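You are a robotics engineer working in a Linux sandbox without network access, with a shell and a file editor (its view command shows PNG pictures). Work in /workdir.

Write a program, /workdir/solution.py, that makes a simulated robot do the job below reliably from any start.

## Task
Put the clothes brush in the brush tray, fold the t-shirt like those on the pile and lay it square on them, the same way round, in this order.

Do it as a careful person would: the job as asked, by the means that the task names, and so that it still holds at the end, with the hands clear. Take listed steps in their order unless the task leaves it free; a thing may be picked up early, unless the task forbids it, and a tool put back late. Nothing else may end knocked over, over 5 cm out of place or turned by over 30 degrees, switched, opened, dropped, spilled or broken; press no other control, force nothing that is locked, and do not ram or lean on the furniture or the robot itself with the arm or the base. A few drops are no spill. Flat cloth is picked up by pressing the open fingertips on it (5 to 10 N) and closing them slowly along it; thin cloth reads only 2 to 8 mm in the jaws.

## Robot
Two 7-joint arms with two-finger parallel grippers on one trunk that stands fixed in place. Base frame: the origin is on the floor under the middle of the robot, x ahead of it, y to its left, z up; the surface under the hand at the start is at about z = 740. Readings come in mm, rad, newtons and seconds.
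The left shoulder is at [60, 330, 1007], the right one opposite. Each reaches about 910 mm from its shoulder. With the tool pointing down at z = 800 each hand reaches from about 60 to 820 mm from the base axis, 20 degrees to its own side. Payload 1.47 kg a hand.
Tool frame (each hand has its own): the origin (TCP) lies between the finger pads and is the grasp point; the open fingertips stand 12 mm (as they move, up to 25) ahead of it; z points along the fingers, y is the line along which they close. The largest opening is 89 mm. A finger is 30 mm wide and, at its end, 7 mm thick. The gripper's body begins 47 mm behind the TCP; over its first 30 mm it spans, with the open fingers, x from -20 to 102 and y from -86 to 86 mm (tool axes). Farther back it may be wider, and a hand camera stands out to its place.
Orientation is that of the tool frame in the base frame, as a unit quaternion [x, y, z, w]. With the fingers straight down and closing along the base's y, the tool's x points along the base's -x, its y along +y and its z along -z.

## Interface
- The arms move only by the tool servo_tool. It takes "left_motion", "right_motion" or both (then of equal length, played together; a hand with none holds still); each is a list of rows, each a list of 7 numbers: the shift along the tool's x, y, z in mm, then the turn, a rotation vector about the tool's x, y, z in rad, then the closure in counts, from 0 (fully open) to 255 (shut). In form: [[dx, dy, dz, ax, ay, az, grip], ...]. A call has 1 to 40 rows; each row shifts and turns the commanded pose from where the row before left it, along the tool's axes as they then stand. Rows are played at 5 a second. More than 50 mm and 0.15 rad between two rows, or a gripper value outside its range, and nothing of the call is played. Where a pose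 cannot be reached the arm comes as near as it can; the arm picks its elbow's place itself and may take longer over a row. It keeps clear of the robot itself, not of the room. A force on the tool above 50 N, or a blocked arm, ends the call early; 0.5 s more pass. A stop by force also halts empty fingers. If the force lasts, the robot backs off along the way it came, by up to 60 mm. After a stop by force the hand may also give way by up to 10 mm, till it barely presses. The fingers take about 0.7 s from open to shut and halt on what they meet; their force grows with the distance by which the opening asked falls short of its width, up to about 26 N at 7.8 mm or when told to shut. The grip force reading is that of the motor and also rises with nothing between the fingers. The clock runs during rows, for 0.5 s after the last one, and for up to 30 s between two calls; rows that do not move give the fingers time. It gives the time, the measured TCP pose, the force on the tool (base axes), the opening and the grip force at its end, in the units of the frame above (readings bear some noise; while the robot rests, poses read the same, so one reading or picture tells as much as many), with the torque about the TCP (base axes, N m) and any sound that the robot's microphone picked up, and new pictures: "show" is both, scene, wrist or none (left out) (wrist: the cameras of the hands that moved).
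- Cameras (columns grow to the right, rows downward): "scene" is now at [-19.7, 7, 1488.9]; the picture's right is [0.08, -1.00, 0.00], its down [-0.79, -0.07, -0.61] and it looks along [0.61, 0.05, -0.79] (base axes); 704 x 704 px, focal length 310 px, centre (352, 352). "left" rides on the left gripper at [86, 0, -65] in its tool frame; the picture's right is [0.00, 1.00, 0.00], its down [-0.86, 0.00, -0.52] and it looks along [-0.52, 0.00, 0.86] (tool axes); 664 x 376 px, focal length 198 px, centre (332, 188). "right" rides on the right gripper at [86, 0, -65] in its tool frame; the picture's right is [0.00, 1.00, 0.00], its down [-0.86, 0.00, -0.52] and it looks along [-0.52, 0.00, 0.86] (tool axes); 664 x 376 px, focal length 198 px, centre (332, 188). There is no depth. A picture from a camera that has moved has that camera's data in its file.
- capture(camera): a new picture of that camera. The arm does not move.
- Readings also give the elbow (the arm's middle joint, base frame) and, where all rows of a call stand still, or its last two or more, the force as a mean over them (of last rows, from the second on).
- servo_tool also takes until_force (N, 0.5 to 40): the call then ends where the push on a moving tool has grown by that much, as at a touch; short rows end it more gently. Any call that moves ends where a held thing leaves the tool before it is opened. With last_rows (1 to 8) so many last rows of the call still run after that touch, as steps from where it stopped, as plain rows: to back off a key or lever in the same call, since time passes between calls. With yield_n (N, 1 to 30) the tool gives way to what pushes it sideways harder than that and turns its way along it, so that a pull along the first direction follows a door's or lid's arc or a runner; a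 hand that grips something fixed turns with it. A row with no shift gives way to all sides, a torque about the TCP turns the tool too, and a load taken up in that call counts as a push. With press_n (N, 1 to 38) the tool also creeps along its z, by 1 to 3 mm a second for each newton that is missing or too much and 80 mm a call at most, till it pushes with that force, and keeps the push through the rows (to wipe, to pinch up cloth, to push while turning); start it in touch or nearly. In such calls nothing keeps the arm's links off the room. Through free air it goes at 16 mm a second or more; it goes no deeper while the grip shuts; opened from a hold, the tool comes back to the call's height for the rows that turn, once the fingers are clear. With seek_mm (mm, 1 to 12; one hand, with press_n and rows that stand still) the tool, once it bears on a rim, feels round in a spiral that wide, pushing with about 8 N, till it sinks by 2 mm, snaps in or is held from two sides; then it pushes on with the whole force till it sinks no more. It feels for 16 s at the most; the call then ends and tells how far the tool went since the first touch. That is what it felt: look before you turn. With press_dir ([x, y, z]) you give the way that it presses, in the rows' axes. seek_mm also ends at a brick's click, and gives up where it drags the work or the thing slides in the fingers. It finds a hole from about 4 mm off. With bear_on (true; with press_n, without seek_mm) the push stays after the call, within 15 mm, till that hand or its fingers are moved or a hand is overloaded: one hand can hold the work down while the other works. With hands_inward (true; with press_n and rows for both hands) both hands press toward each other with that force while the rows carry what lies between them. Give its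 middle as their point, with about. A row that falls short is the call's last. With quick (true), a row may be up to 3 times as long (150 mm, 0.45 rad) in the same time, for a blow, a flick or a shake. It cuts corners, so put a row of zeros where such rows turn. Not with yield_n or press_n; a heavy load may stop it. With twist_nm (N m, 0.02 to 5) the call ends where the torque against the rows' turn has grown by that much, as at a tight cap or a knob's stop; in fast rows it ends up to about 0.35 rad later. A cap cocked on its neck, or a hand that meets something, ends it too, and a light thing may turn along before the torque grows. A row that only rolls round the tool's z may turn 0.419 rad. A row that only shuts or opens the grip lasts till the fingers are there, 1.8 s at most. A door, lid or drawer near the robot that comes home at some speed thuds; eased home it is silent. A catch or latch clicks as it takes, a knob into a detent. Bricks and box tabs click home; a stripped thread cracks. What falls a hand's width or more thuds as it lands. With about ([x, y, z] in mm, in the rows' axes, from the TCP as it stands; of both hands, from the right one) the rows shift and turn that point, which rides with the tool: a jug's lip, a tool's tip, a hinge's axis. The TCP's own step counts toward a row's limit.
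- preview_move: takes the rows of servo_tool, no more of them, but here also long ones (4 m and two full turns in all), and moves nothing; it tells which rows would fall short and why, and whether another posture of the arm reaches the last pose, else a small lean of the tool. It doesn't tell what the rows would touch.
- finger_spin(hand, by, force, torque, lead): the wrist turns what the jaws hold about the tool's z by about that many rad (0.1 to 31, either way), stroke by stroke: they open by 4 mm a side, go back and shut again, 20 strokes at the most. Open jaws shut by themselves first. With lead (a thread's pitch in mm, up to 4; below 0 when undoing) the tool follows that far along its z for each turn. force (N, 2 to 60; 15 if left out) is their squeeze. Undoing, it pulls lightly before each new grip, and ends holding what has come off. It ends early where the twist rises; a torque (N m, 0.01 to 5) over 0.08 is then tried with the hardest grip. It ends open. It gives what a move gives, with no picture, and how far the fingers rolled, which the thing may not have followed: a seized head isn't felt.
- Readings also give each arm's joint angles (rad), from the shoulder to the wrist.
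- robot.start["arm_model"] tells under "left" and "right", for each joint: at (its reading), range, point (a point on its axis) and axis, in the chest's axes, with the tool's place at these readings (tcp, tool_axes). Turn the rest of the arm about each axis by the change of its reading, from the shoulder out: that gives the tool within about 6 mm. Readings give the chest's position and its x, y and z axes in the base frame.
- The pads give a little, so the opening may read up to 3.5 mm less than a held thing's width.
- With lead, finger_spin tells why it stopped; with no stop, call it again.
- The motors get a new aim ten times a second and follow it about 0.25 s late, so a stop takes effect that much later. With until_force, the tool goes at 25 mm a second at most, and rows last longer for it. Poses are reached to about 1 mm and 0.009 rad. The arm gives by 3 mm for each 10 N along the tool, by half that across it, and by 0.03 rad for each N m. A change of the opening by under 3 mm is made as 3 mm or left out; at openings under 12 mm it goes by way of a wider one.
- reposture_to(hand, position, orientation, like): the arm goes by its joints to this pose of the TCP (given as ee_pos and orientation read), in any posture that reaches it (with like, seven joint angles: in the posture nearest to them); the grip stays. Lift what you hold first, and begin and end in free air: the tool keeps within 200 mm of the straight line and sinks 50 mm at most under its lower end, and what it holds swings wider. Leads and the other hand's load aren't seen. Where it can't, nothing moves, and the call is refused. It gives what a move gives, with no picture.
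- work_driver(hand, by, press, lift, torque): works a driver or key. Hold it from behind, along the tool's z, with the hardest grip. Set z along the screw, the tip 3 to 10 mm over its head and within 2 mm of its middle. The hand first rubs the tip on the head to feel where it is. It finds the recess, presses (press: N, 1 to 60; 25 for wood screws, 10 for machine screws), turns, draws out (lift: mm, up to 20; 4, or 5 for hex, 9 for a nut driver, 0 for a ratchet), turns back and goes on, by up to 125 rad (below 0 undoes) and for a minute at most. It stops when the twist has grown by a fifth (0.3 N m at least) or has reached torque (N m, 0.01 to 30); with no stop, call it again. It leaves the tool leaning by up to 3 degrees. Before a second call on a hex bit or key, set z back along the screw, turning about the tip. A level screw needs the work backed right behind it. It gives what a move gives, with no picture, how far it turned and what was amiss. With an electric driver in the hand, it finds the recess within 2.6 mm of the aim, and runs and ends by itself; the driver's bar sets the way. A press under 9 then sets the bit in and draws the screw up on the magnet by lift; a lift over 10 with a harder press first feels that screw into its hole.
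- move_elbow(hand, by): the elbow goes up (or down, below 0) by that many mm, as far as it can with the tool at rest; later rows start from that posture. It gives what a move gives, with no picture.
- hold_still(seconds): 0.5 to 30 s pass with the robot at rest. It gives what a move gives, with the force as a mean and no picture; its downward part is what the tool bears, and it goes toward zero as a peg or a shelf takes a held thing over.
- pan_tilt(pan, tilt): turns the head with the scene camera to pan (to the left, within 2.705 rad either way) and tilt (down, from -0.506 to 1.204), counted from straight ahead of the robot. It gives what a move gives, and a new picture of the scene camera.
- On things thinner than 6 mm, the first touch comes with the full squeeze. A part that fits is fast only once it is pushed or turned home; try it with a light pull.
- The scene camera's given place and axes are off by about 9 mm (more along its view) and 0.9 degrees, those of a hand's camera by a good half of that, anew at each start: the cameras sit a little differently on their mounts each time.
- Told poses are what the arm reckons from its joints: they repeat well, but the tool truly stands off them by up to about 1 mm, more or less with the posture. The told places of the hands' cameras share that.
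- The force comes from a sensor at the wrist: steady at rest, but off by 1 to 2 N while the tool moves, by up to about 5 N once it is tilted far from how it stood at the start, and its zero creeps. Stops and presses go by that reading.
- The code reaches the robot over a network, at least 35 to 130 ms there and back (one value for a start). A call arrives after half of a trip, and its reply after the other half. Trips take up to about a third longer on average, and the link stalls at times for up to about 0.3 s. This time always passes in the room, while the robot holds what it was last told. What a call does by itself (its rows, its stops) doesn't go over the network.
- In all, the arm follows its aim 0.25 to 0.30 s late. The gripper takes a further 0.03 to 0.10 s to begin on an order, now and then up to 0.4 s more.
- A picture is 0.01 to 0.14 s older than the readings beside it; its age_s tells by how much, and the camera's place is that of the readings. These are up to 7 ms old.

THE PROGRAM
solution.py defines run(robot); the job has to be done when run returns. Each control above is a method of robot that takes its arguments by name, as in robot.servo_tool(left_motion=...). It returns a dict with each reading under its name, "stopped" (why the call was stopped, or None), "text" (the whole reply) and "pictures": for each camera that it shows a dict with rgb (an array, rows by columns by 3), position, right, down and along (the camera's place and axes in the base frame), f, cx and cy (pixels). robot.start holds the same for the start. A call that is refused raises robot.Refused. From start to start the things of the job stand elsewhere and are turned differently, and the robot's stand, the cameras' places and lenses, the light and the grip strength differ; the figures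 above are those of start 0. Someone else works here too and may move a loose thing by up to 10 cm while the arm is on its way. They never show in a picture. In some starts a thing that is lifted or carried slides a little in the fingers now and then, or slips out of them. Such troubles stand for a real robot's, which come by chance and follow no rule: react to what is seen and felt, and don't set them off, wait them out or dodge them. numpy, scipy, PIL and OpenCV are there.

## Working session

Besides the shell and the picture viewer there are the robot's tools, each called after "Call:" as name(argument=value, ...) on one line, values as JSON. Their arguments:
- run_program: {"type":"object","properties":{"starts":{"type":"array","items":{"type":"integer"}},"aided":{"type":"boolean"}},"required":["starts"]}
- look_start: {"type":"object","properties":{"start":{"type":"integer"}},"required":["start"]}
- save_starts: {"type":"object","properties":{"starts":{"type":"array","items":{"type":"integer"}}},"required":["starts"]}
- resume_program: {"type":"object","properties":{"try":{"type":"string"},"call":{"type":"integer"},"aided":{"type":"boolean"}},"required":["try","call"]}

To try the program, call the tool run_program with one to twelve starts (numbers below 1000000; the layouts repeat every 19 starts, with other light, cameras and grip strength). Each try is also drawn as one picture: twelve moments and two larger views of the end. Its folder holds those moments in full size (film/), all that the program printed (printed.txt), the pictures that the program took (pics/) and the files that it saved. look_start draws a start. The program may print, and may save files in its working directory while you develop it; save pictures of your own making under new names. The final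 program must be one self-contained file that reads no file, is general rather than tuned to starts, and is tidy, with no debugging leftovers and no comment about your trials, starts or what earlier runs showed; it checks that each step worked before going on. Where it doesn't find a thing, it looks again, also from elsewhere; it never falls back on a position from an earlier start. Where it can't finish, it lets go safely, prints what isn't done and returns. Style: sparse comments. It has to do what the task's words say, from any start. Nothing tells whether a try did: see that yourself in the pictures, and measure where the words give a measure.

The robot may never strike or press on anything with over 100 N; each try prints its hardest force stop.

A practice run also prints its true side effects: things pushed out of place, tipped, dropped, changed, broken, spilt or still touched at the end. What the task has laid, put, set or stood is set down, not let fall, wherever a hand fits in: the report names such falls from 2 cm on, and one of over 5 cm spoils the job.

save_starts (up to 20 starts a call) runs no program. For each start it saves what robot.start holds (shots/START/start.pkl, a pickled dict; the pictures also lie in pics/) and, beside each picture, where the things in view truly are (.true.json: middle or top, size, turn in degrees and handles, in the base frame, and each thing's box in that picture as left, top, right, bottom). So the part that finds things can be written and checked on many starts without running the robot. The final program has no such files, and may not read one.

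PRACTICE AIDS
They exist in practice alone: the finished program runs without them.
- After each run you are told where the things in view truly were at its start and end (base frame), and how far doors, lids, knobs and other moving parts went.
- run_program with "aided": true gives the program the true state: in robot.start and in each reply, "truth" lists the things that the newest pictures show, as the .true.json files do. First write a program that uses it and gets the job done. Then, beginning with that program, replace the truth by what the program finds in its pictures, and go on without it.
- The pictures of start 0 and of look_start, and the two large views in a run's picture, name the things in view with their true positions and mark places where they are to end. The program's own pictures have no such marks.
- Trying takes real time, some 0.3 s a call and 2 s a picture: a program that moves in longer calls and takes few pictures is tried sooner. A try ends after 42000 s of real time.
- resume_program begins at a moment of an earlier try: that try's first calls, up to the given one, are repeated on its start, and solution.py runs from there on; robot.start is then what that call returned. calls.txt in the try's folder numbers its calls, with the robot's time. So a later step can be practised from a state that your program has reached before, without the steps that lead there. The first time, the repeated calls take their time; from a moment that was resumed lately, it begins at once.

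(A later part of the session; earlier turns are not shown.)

View /workdir/view/m.png

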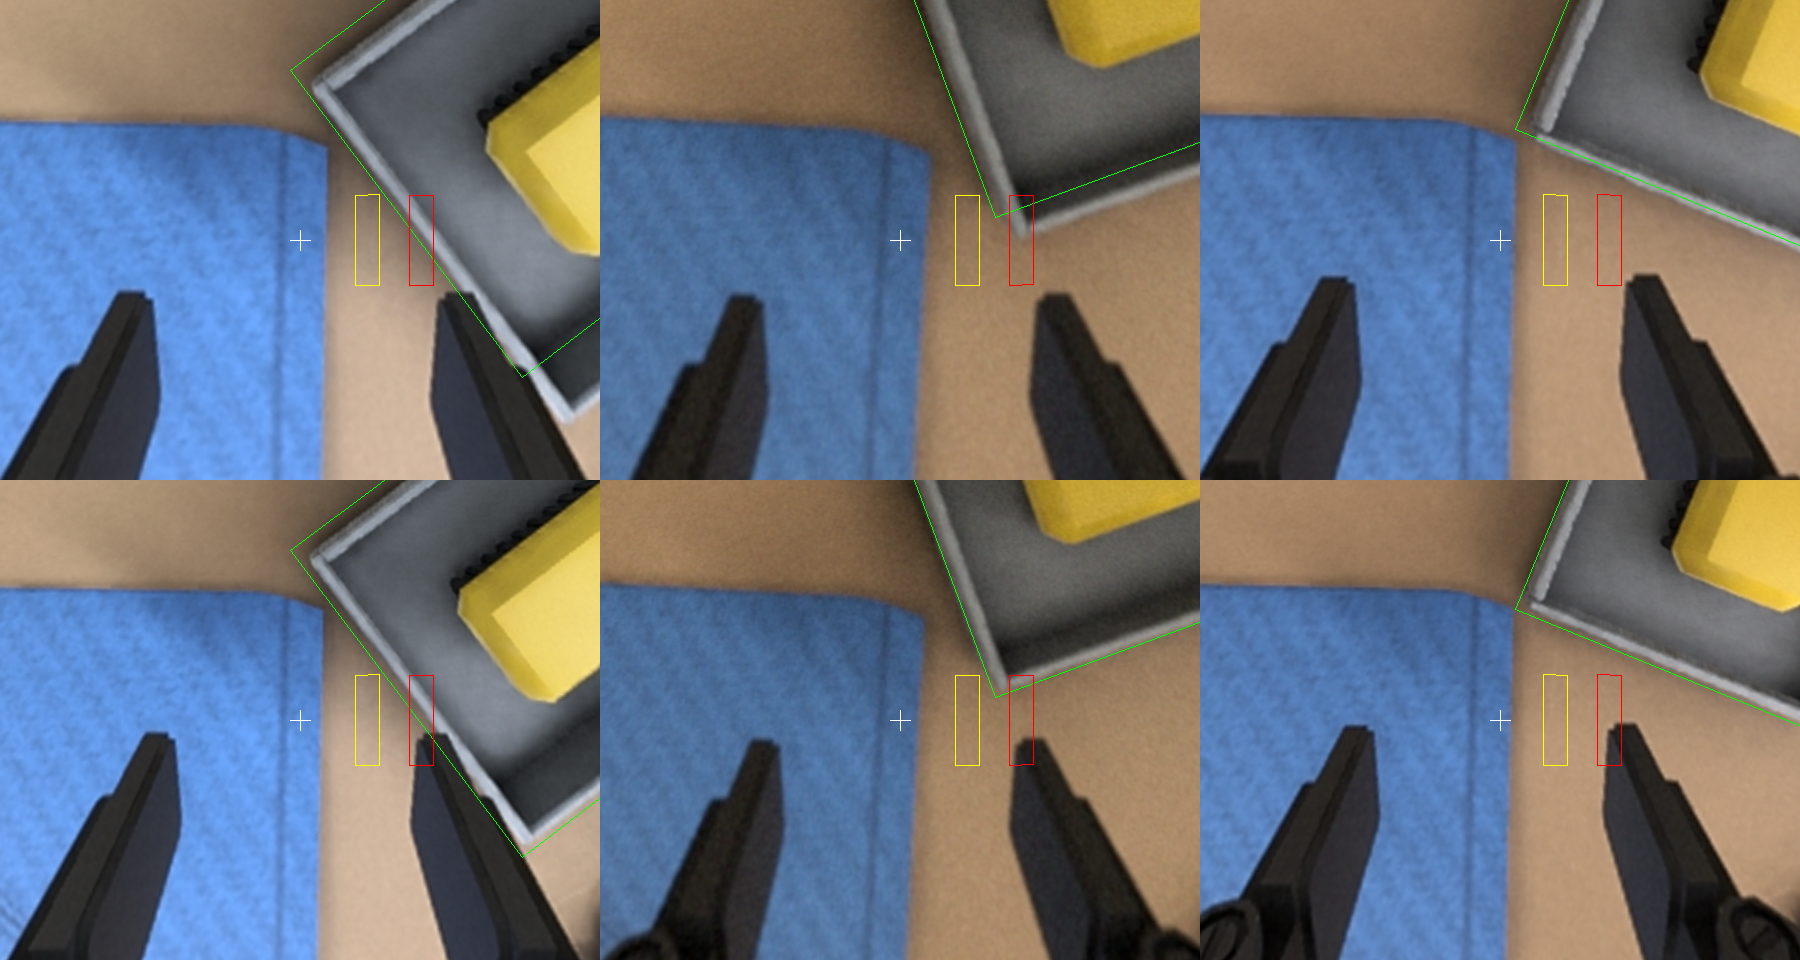

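```bash
cd /workdir; ls; ls dev runs; cat -n dev/main.py | sed -n 1,420p
```

```text
dev
pics
runs
shots
solution.py
start0
tools.py
view
dev:
colours.py
d1.py
e1.py
e2.py
e3.py
e4.py
e5.py
e6.py
e7.py
f1.py
final.py
g1.py
hem.py
inter.py
kin.py
lib.py
lib1.py
lib2.py
m008.pkl
m009.pkl
main.py
mk.py
proxy.py
pw.py
scenes.py
sheet.py
stage.py
t2.py
t3.py
t4.py
t5.py
t6.py
t7.py
t8.py
tcal.py
tfind.py
tk.py
tops.py
tw.py
v.py

runs:
002_start0
003_start0
004_start0
004_start14
005_start0
005_start1
005_start10
005_start11
005_start13
005_start15
005_start18
005_start2
005_start3
005_start4
005_start7
005_start8
006_start0
006_start1
006_start2
006_start3
006_start4
007_start0
007_start1
007_start10
007_start11
007_start13
007_start15
007_start18
007_start2
007_start3
007_start4
007_start7
007_start8
008_start0
008_start1
008_start12
008_start14
008_start18
008_start2
008_start3
008_start4
008_start5
008_start6
008_start7
008_start9
009_start0
009_start1
009_start12
009_start14
009_start18
009_start2
009_start3
009_start4
009_start5
009_start6
009_start7
009_start9
010_start0
010_start1
010_start10
010_start14
010_start18
010_start2
010_start3
010_start4
010_start5
010_start6
010_start7
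010_start8
012_start0
012_start1
012_start10
012_start14
012_start16
012_start2
012_start3
012_start4
012_start5
012_start6
012_start7
012_start8
     1	"""Puts the clothes brush in its tray, folds the t-shirt like those on the pile and lays it on them."""
     2	import cv2
     3	import numpy as np
     4	from scipy import ndimage
     5	from scipy.optimize import least_squares
     6	from scipy.spatial import cKDTree
     7	from scipy.spatial.transform import Rotation as Rot
     8	from scipy.stats import theilslopes
     9	
    10	TABLE = 740.0
    11	CLOTH = TABLE + 2.0
    12	RIM = TABLE + 24.0
    13	BRUSH_GRIP = TABLE + 35.0
    14	HANDOVER = np.array([600.0, 0.0])
    15	OPEN, SHUT = 89.0, 0.0
    16	SIDE = {'left': 1, 'right': -1}
    17	CAMERA_PLACE = np.array([86.0, 0.0, -65.0])
    18	MOUNT_SPREAD = {'left': (3.0, 0.005), 'right': (3.0, 0.005), 'scene': (6.0, 0.01)}  # mm, rad
    19	WOOD_TONE = -0.21
    20	CELL = 2.0
    21	GRID = np.stack(np.meshgrid(np.arange(60, 1000, CELL), np.arange(-950, 1000, CELL), indexing='ij'), -1)
    22	
    23	# Hand camera stations: place, height, heading, lean.
    24	LOOKOUTS = [{'left': ((620, 300), 1150, 0, 15), 'right': ((620, -250), 1150, 0, 15)},
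    25	            {'left': ((480, 430), 1150, 80, 10), 'right': ((420, -400), 1150, -80, 10)},
    26	            {'left': ((520, 600), 1150, 20, 15), 'right': ((680, -450), 1150, -30, 22)},
    27	            {'left': ((450, 150), 1180, 40, 15), 'right': ((420, -560), 1180, -80, 15)}]
    28	
    29	
    30	class Stuck(Exception):
    31	    """The job cannot go on."""
    32	
    33	
    34	# ---------------------------------------------------------------- geometry
    35	
    36	def unit(degrees):
    37	    return np.array([np.cos(np.radians(degrees)), np.sin(np.radians(degrees))])
    38	
    39	
    40	def bearing(vector):
    41	    return np.degrees(np.arctan2(vector[1], vector[0]))
    42	
    43	
    44	def wrap(angle, middle=0, span=360):
    45	    return (angle - middle + span / 2) % span - span / 2 + middle
    46	
    47	
    48	def spin(axis, degrees):
    49	    return Rot.from_euler(axis, degrees, degrees=True).as_matrix()
    50	
    51	
    52	def pointing(heading=0, lean=0, toward=0):
    53	    """Fingers down, camera toward the heading, fingertips leaning toward a bearing."""
    54	    return spin('z', toward) @ spin('y', -lean) @ spin('z', heading - toward) @ np.diag([1.0, -1, -1])
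    55	
    56	
    57	def across_edge(outward, pitch=0, roll=0):
    58	    """Jaws closing along a bearing; the fingertips lean along it by pitch and to its left by roll."""
    59	    return spin('z', outward) @ spin('y', -pitch) @ spin('x', roll) @ pointing(-90)
    60	
    61	
    62	def from_shoulder(hand, point):
    63	    offset = np.asarray(point[:2], float) - [60, 330 * SIDE[hand]]
    64	    return np.linalg.norm(offset), bearing(offset)
    65	
    66	
    67	def reach_lean(hand, point):
    68	    """The lean, and its bearing, with which a hand gets down to a far point."""
    69	    distance, toward = from_shoulder(hand, point)
    70	    return np.clip((distance - 700) / 4, 0, 30), toward
    71	
    72	
    73	def tcp_for(tip, axes, width=4):
    74	    """The TCP that puts the lowest fingertip corner at the height of tip."""
    75	    ahead = np.sqrt(55 ** 2 - (width / 2 - 9) ** 2) - 30
    76	    return np.asarray(tip, float) - ahead * axes[:, 2] + [0, 0, 15 * abs(axes[2, 0])]
    77	
    78	
    79	class Box:
    80	    """The rectangle round a set of grid points; yaw is along its length."""
    81	
    82	    def __init__(self, points, yaw=None):
    83	        if yaw is None:
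    84	            _, size, yaw = cv2.minAreaRect(points.astype(np.float32))
    85	            yaw = wrap(yaw + 90 * (size[1] > size[0]), 0, 180)
    86	        self.points, self.yaw = points, yaw
    87	        self.along, self.left = unit(yaw), unit(yaw + 90)
    88	        u, v = points @ self.along, points @ self.left
    89	        self.centre = (self.along * (u.max() + u.min()) + self.left * (v.max() + v.min())) / 2
    90	        self.length, self.width = np.ptp(u) + CELL, np.ptp(v) + CELL
    91	        self.fill = len(points) * CELL ** 2 / (self.length * self.width)
    92	
    93	    def local(self, points):
    94	        return (points - self.centre) @ self.along, (points - self.centre) @ self.left
    95	
    96	    def at(self, u, v=0):
    97	        return self.centre + u * self.along + v * self.left
    98	
    99	    def covers(self, points, margin=0):
   100	        u, v = self.local(points)
   101	        return (abs(u) < self.length / 2 + margin) & (abs(v) < self.width / 2 + margin)
   102	
   103	    def sides(self, stations):
   104	        """Right and left edge at stations along the length."""
   105	        u, v = self.local(self.points)
   106	        cuts = [v[abs(u - station) < 4] for station in stations]
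   107	        return np.array([(cut.min(), cut.max()) if len(cut) else (0, 0) for cut in cuts]).T
   108	
   109	    def ends(self, offset):
   110	        u, v = self.local(self.points)
   111	        cut = u[abs(v - offset) < 10]
   112	        return (cut.min(), cut.max()) if len(cut) else (0, 0)
   113	
   114	    def agrees(self, other, shift=8, turn=5):
   115	        return np.linalg.norm(self.centre - other.centre) < shift and abs(wrap(self.yaw - other.yaw, 0, 180)) < turn
   116	
   117	
   118	def garment_box(points, yaw):
   119	    """A box laid on the middle line of a folded garment that lies roughly along yaw."""
   120	    box = Box(points, wrap(Box(points).yaw, yaw, 90))
   121	    stations = np.linspace(20 - box.length / 2, box.length / 2 - 60, 15)
   122	    box = Box(points, box.yaw + np.degrees(theilslopes(box.sides(stations).mean(0), stations)[0]))
   123	    box.centre = box.at(0, np.median(box.sides(stations).mean(0)))
   124	    return box
   125	
   126	
   127	class OpenSide:
   128	    """Side seam, hem corner and sleeve opening on one side of a shirt that lies with its hem toward the robot."""
   129	
   130	    def __init__(self, points, side):
   131	        box = Box(points, 0)
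   132	        stations = np.arange(100, 340, 12) - box.length / 2
   133	        slope, offset = theilslopes(box.sides(stations)[int(side > 0)], stations, method='joint')[:2]
   134	        self.yaw = np.degrees(np.arctan(slope))
   135	        self.along, self.out = unit(self.yaw), side * unit(self.yaw + 90)
   136	        origin = box.at(0, offset)
   137	        u, v = (points - origin) @ self.along, (points - origin) @ self.out
   138	        hem = np.median([u[abs(v + inset) < 6].min(initial=np.inf) for inset in range(40, 240, 20)])
   139	        self.corner, self.length = origin + hem * self.along, u.max() - hem
   140	        self.has_sleeve = np.isfinite(hem) and np.sum(v > 30) * CELL ** 2 > 5000
   141	        if self.has_sleeve:
   142	            sleeve = np.flatnonzero(v > 25)
   143	            tip, lower = points[np.argmax(v + 0.3 * u)], points[sleeve[np.argmin((u - 0.3 * v)[sleeve])]]
   144	            opening = (lower - tip) / np.linalg.norm(lower - tip)
   145	            self.cuff, self.cuff_out = tip + 32 * opening, unit(bearing(opening) - 90 * side)
   146	
   147	
   148	# ---------------------------------------------------------------- vision
   149	
   150	class View:
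   151	    """A picture, its colour classes and its camera pose with the mount error taken out."""
   152	
   153	    def __init__(self, camera, picture, mounts):
   154	        self.camera, self.mounts = camera, mounts
   155	        self.f, self.middle = picture['f'], np.array([picture['cx'], picture['cy']]) - 0.5
   156	        self.told_place = np.array(picture['position'], float)
   157	        self.told_axes = Rot.from_matrix(np.array([picture[k] for k in ('right', 'down', 'along')], float).T)
   158	        r, g, b = np.moveaxis(cv2.GaussianBlur(np.asarray(picture['rgb'], np.float32), (0, 0), 0.7), 2, 0)
   159	        self.blueness = (b - r) / (b + r + 20)
   160	        # The table's tone gives the colour cast away.
   161	        tones = self.sample(self.blueness, self.to_pixels(GRID[80::8, 100:-100:8], TABLE))
   162	        self.blueness += WOOD_TONE - np.median(np.append(tones[(tones < -0.1) & (tones > -0.42)], [WOOD_TONE] * 20))
   163	        self.blue = self.blueness > 0.15
   164	        yellow = ((2 * g - r - b) / (r + g + b + 30) > 0.09) & (r > 0.92 * g) & (self.blueness < -0.2)
   165	        glare = np.minimum(r, g) > 232
   166	        self.yellow = ndimage.binary_propagation(yellow, mask=yellow | glare)
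   167	        self.wood = (self.blueness < WOOD_TONE / 2) & (r > 0.98 * g) & ~self.yellow
   168	        self.grey = ~(self.blue | self.yellow | self.wood)
   169	
   170	    def pose(self, mount=None):
   171	        mount = self.mounts[self.camera] if mount is None else mount
   172	        return (self.told_place + self.told_axes.apply(mount[:3]),
   173	                (self.told_axes * Rot.from_rotvec(mount[3:])).as_matrix())
   174	
   175	    def to_plane(self, pixels, z, mount=None):
   176	        place, axes = self.pose(mount)
   177	        rays = np.c_[(pixels - self.middle) / self.f, np.ones(len(pixels))] @ axes.T
   178	        return place[:2] + rays[:, :2] * ((z - place[2]) / np.minimum(rays[:, 2:], -1e-3))
   179	
   180	    def to_pixels(self, points, z):
   181	        place, axes = self.pose()
   182	        local = (points - place[:2]) @ axes[:2] + (z - place[2]) * axes[2]
   183	        return np.clip(self.middle + self.f * local[..., :2] / np.maximum(local[..., 2:], 1e-3), -9, 9999)
   184	
   185	    @staticmethod
   186	    def sample(image, pixels):
   187	        return ndimage.map_coordinates(image.astype(np.float32), [pixels[..., 1], pixels[..., 0]], order=1)
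   188	
   189	    def shows(self, mask, z, points=GRID):
   190	        """Which points of the plane at height z fall on a mask of the picture."""
   191	        return self.sample(mask, self.to_pixels(points, z)) > 0.5
   192	
   193	    def footprints(self, mask, low, high):
   194	        """Boxes round the things of a mask that stand between two heights and are wholly in view, largest first."""
   195	        plan = ndimage.binary_opening(self.shows(mask, low) & self.shows(mask, high), iterations=2)
   196	        seen = ndimage.binary_erosion(self.shows(np.ones(mask.shape), high), iterations=2)
   197	        return [Box(GRID[part]) for part in parts(plan) if seen[part].all()]
   198	
   199	    def cloth(self):
   200	        """Blue cloth together with what is printed on it."""
   201	        holes, _ = ndimage.label(~self.blue)
   202	        return self.blue | (np.bincount(holes.ravel())[holes] < 0.03 * self.blue.size) & \
   203	            ndimage.binary_fill_holes(self.blue)
   204	
   205	    def outline(self):
   206	        """Sub-pixel points and outward normals where blue cloth borders on the table."""
   207	        contours, _ = cv2.findContours(self.blue.astype(np.uint8), cv2.RETR_EXTERNAL, cv2.CHAIN_APPROX_NONE)
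   208	        points = np.concatenate([np.zeros((0, 1, 2)), *contours])[::2, 0]
   209	        soft = cv2.GaussianBlur(self.blue.astype(np.float32), (0, 0), 2.5)
   210	        normals = -np.stack([self.sample(np.gradient(soft, axis=a), points) for a in (1, 0)], 1)
   211	        normals /= np.linalg.norm(normals, axis=1, keepdims=True) + 1e-9
   212	        steps = np.arange(-3, 4.6, 0.5)
   213	        probes = points[:, None] + steps[:, None] * normals[:, None]
   214	        good = (self.sample(self.wood, probes[:, -1]) > 0.9) & (self.sample(self.blue, probes[:, 0]) > 0.9)
   215	        profile = self.sample(self.blueness, probes[good])
   216	        inside = np.clip((profile - profile[:, -1:]) / (profile[:, :1] - profile[:, -1:]), 0, 1)
   217	        shift = steps[0] + 0.5 * (inside.sum(1) - 0.5)
   218	        return points[good] + shift[:, None] * normals[good], normals[good]
   219	
   220	    def edge_on_table(self, pixels, normals, mount=None):
   221	        """Places, normals and mm per pixel of outline points."""
   222	        points = self.to_plane(pixels, CLOTH, mount)
   223	        along = self.to_plane(pixels + normals[:, ::-1] * [1, -1], CLOTH, mount) - points
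   224	        across = along[:, ::-1] * [1, -1] / np.linalg.norm(along, axis=1, keepdims=True)
   225	        scale = np.sum(across * (self.to_plane(pixels + normals, CLOTH, mount) - points), 1)
   226	        return points, across * np.sign(scale)[:, None], np.abs(scale)
   227	
   228	
   229	def parts(plan, least=2000):
   230	    """The connected parts of a plan, largest first."""
   231	    labels, _ = ndimage.label(plan)
   232	    areas = np.bincount(labels.ravel())[1:] * CELL ** 2
   233	    return [labels == k + 1 for k in np.argsort(-areas) if areas[k] > least]
   234	
   235	
   236	def calibrate(views, mounts):
   237	    """Sets the mount errors that bring the flat shirt's outline to one place in all views; tells if that worked."""
   238	    names = list(MOUNT_SPREAD)
   239	    spread = np.concatenate([np.repeat(MOUNT_SPREAD[name], 3) for name in names])
   240	    found = parts(views[-1].shows(views[-1].blue, CLOTH))
   241	    if not found:
   242	        return False
   243	    shirt, rest = cKDTree(GRID[found[0]]), cKDTree(np.concatenate([GRID[:1, 0]] + [GRID[p] for p in found[1:]]))
   244	    edges = []
   245	    for view in views:
   246	        pixels, normals = view.outline()
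   247	        points, _, scale = view.edge_on_table(pixels, normals)
   248	        keep = (scale < 6) & (shirt.query(points)[0] < np.minimum(80, rest.query(points)[0]))
   249	        edges.append((pixels[keep], normals[keep]))
   250	
   251	    def mount(x, camera):
   252	        return (x * spread).reshape(-1, 6)[names.index(camera)]
   253	
   254	    def residuals(x, pairs):
   255	        points = [v.to_plane(e[0], CLOTH, mount(x, v.camera)) for v, e in zip(views, edges)]
   256	        gaps = [np.sum((points[i][m] - points[j][k]) * n, 1) / s for i, j, m, k, n, s in pairs]
   257	        return np.concatenate(gaps + [np.tile(x / 2, 4)])
   258	
   259	    x = np.zeros(len(spread))
   260	    for gate in (60, 40, 25, 15, 10, 8, 8):
   261	        flat = [v.edge_on_table(*e, mount(x, v.camera)) for v, e in zip(views, edges)]
   262	        pairs = []
   263	        for i, (pi, ni, si) in enumerate(flat):
   264	            for j, (pj, nj, sj) in enumerate(flat[:i]):
   265	                if len(pi) and len(pj):
   266	                    gap, k = cKDTree(np.c_[pj, gate * nj]).query(np.c_[pi, gate * ni])
   267	                    m = np.flatnonzero((gap < gate) & (np.sum(ni * nj[k], 1) > 0.93))
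   268	                    pairs.append((i, j, m, k[m], (ni[m] + nj[k[m]]) / 2, np.hypot(si[m], sj[k[m]])))
   269	        fit = least_squares(residuals, x, args=(pairs,), loss='soft_l1', f_scale=gate / 16, max_nfev=6)
   270	        x = fit.x
   271	    good = len(fit.fun) > 2000 and np.median(np.abs(fit.fun)) < 0.3
   272	    if good:
   273	        mounts.update({name: mount(x, name) for name in names})
   274	    return good
   275	
   276	
   277	def find_brush(view):
   278	    boxes = view.footprints(view.yellow, TABLE + 21, TABLE + 31)
   279	    return next((b for b in boxes if 110 < b.length < 175 and 16 < b.width < 65 and b.fill > 0.65), None)
   280	
   281	
   282	def find_tray(view):
   283	    boxes = view.footprints(view.grey | ndimage.binary_dilation(view.yellow, iterations=3), TABLE, RIM)
   284	    return next((b for b in boxes if 180 < b.length < 230 and 105 < b.width < 145 and b.fill > 0.75), None)
   285	
   286	
   287	def find_pile(view, z=TABLE + 26):
   288	    """The folded garments; their yaw runs from the lettering of the print to its sign, toward the collar."""
   289	    for box in view.footprints(view.cloth(), z, z):
   290	        sign = box.points[view.shows(view.yellow, z, box.points)]
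   291	        lettering = box.points[view.shows(view.grey, z, box.points)]
   292	        if 300 < box.length < 450 and 220 < box.width < 350 and box.fill > 0.8 and len(sign) > 150 and len(lettering):
   293	            box = garment_box(box.points, bearing(sign.mean(0) - lettering.mean(0)))
   294	            box.sign = view.to_pixels(sign.mean(0), z)
   295	            return box
   296	    return None
   297	
   298	
   299	def print_height(views):
   300	    """Height of the pile's top, from two views of the sign on it."""
   301	    heights = np.arange(TABLE, TABLE + 150)
   302	    tracks = [np.concatenate([v.to_plane(find_pile(v).sign[None], z) for z in heights]) for v in views]
   303	    return heights[np.argmin(np.linalg.norm(tracks[0] - tracks[1], axis=1))]
   304	
   305	
   306	def edge_offset(view, edge, outward, z):
   307	    """How far outside the expected place a cloth edge lies, or None if it is not near there."""
   308	    steps = np.arange(-36, 37)
   309	    strips = np.array([edge + k * outward[::-1] * [1, -1] + steps[:, None] * outward for k in (-10, -5, 0, 5, 10)])
   310	    blue = view.shows(view.blue, z, strips).mean(0) > 0.5
   311	    inside = np.argmin(blue)
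   312	    return steps[inside] - 0.5 if 14 < inside < 58 else None
   313	
   314	
   315	def tray_below(view, tray, ahead):
   316	    """Whether the end of the tray that a held brush leaves in view is where it was seen before."""
   317	    def rim(margin):
   318	        u, v = tray.length / 2 + margin, tray.width / 2 + margin
   319	        end = [(u, k) for k in np.linspace(-40, 40, 9)]
   320	        flanks = [[(k, s * v) for k in np.linspace(30, 80, 9)] for s in (1, -1)]
   321	        return np.array([end, *flanks]) @ [unit(ahead), unit(ahead + 90)] + tray.centre
   322	    fits = view.shows(view.grey, RIM, rim(-8)) & ~view.shows(view.grey, RIM, rim(7))
   323	    return fits.mean(1).min() > 0.5
   324	
   325	
   326	# ---------------------------------------------------------------- arms
   327	
   328	class Arms:
   329	    """Straight moves through waypoints (place, axes, opening); None keeps a value."""
   330	
   331	    def __init__(self, robot):
   332	        self.robot, self.state = robot, dict(robot.start)
   333	        self.asked = {hand: self.width(hand) for hand in SIDE}
   334	
   335	    def place(self, hand):
   336	        return np.array(self.state[hand + '_ee_pos'], float)
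   337	
   338	    def axes(self, hand):
   339	        return Rot.from_quat(self.state[hand + '_orientation']).as_matrix()
   340	
   341	    def width(self, hand):
   342	        return self.state[hand + '_grip_width']
   343	
   344	    def holds(self, hand):
   345	        return self.asked[hand] == SHUT and self.width(hand) > 1.2
   346	
   347	    def move(self, ways, step=45, rows=1, hold=0, **options):
   348	        """Plays the hands' waypoints together and tells whether they all arrived."""
   349	        ways = {hand: way if isinstance(way, list) else [way] for hand, way in ways.items()}
   350	        now = {hand: (self.place(hand), self.axes(hand), self.asked[hand]) for hand in ways}
   351	        motion = {hand: [] for hand in ways}
   352	        for k in range(max(map(len, ways.values()))):
   353	            goal = {hand: [old if new is None else new for old, new in zip(now[hand], (*way[k], None, None))]
   354	                    for hand, way in ways.items()}
   355	            shift = {hand: np.asarray(goal[hand][0], float) - now[hand][0] for hand in ways}
   356	            turn = {hand: Rot.from_matrix(now[hand][1].T @ goal[hand][1]).as_rotvec() for hand in ways}
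   357	            count = max(rows, *(int(np.ceil(max(np.linalg.norm(shift[hand]) / step, np.linalg.norm(turn[hand]) / 0.13)))
   358	                                for hand in ways))
   359	            for hand in ways:
   360	                for i in range(count):
   361	                    axes = now[hand][1] @ Rot.from_rotvec(turn[hand] * i / count).as_matrix()
   362	                    opening = now[hand][2] + (goal[hand][2] - now[hand][2]) * (i + 1) / count
   363	                    closure = np.clip(255 * (1 - opening / OPEN), 0, 255)
   364	                    motion[hand].append([*axes.T @ shift[hand] / count, *turn[hand] / count, closure])
   365	            now = {hand: (np.asarray(place, float), axes, opening) for hand, (place, axes, opening) in goal.items()}
   366	        motion = {hand: np.array(m + [[0] * 6 + m[-1][6:]] * hold).tolist() for hand, m in motion.items()}
   367	        self.asked.update({hand: now[hand][2] for hand in ways})
   368	        for first in range(0, max(map(len, motion.values())), 40):
   369	            self.state.update(self.robot.servo_tool(
   370	                **{hand + '_motion': m[first:first + 40] for hand, m in motion.items()}, **options))
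   371	            if self.state['stopped'] or 'out of reach' in self.state['text']:
   372	                return False
   373	        return True
   374	
   375	    def must(self, ways, **options):
   376	        if not self.move(ways, **options):
   377	            raise Stuck(self.state['stopped'] or 'a hand could not reach its place')
   378	
   379	    def shift(self, hands, offset, **options):
   380	        return self.move({hand: (self.place(hand) + offset,) for hand in hands}, **options)
   381	
   382	    def rise(self, z):
   383	        low = [hand for hand in SIDE if self.place(hand)[2] < z - 10]
   384	        if low:
   385	            self.move({hand: ([*self.place(hand)[:2], z],) for hand in low})
   386	
   387	    def home(self):
   388	        """Brings both arms to an elbow-up posture."""
   389	        for hand, side in SIDE.items():
   390	            try:
   391	                self.state.update(self.robot.reposture_to(
   392	                    hand=hand, position=[400, 330 * side, 1000],
   393	                    orientation=Rot.from_matrix(pointing()).as_quat().tolist(), like=[0, -0.4, 0, 2.2, 0, 1.3, 0]))
   394	            except self.robot.Refused:
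   395	                self.move({hand: ([400, 330 * side, 1000], pointing())})
   396	
   397	    def park(self):
   398	        """Takes both hands out of the head camera's way."""
   399	        self.rise(870)
   400	        ways = {hand: ([330, 520 * side, 1000], pointing(30 * side), OPEN) for hand, side in SIDE.items()}
   401	        if not self.move(ways):
   402	            self.home()
   403	            self.move(ways)
   404	
   405	    def let_go(self):
   406	        """Lowers what is held till it rests, then opens and withdraws."""
   407	        holding = [hand for hand in SIDE if self.holds(hand)]
   408	        if holding:
   409	            self.move({hand: ([*self.place(hand)[:2], BRUSH_GRIP],) for hand in holding}, step=5, until_force=4)
   410	            self.move({hand: (None, None, max(50, self.width(hand) + 20)) for hand in holding}, hold=2)
   411	        self.rise(900)
   412	        self.park()
   413	
   414	
   415	# ---------------------------------------------------------------- the job
   416	
   417	class Job:
   418	    def __init__(self, robot):
   419	        self.robot, self.arms = robot, Arms(robot)
   420	        self.mounts = {camera: np.zeros(6) for camera in MOUNT_SPREAD}
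```

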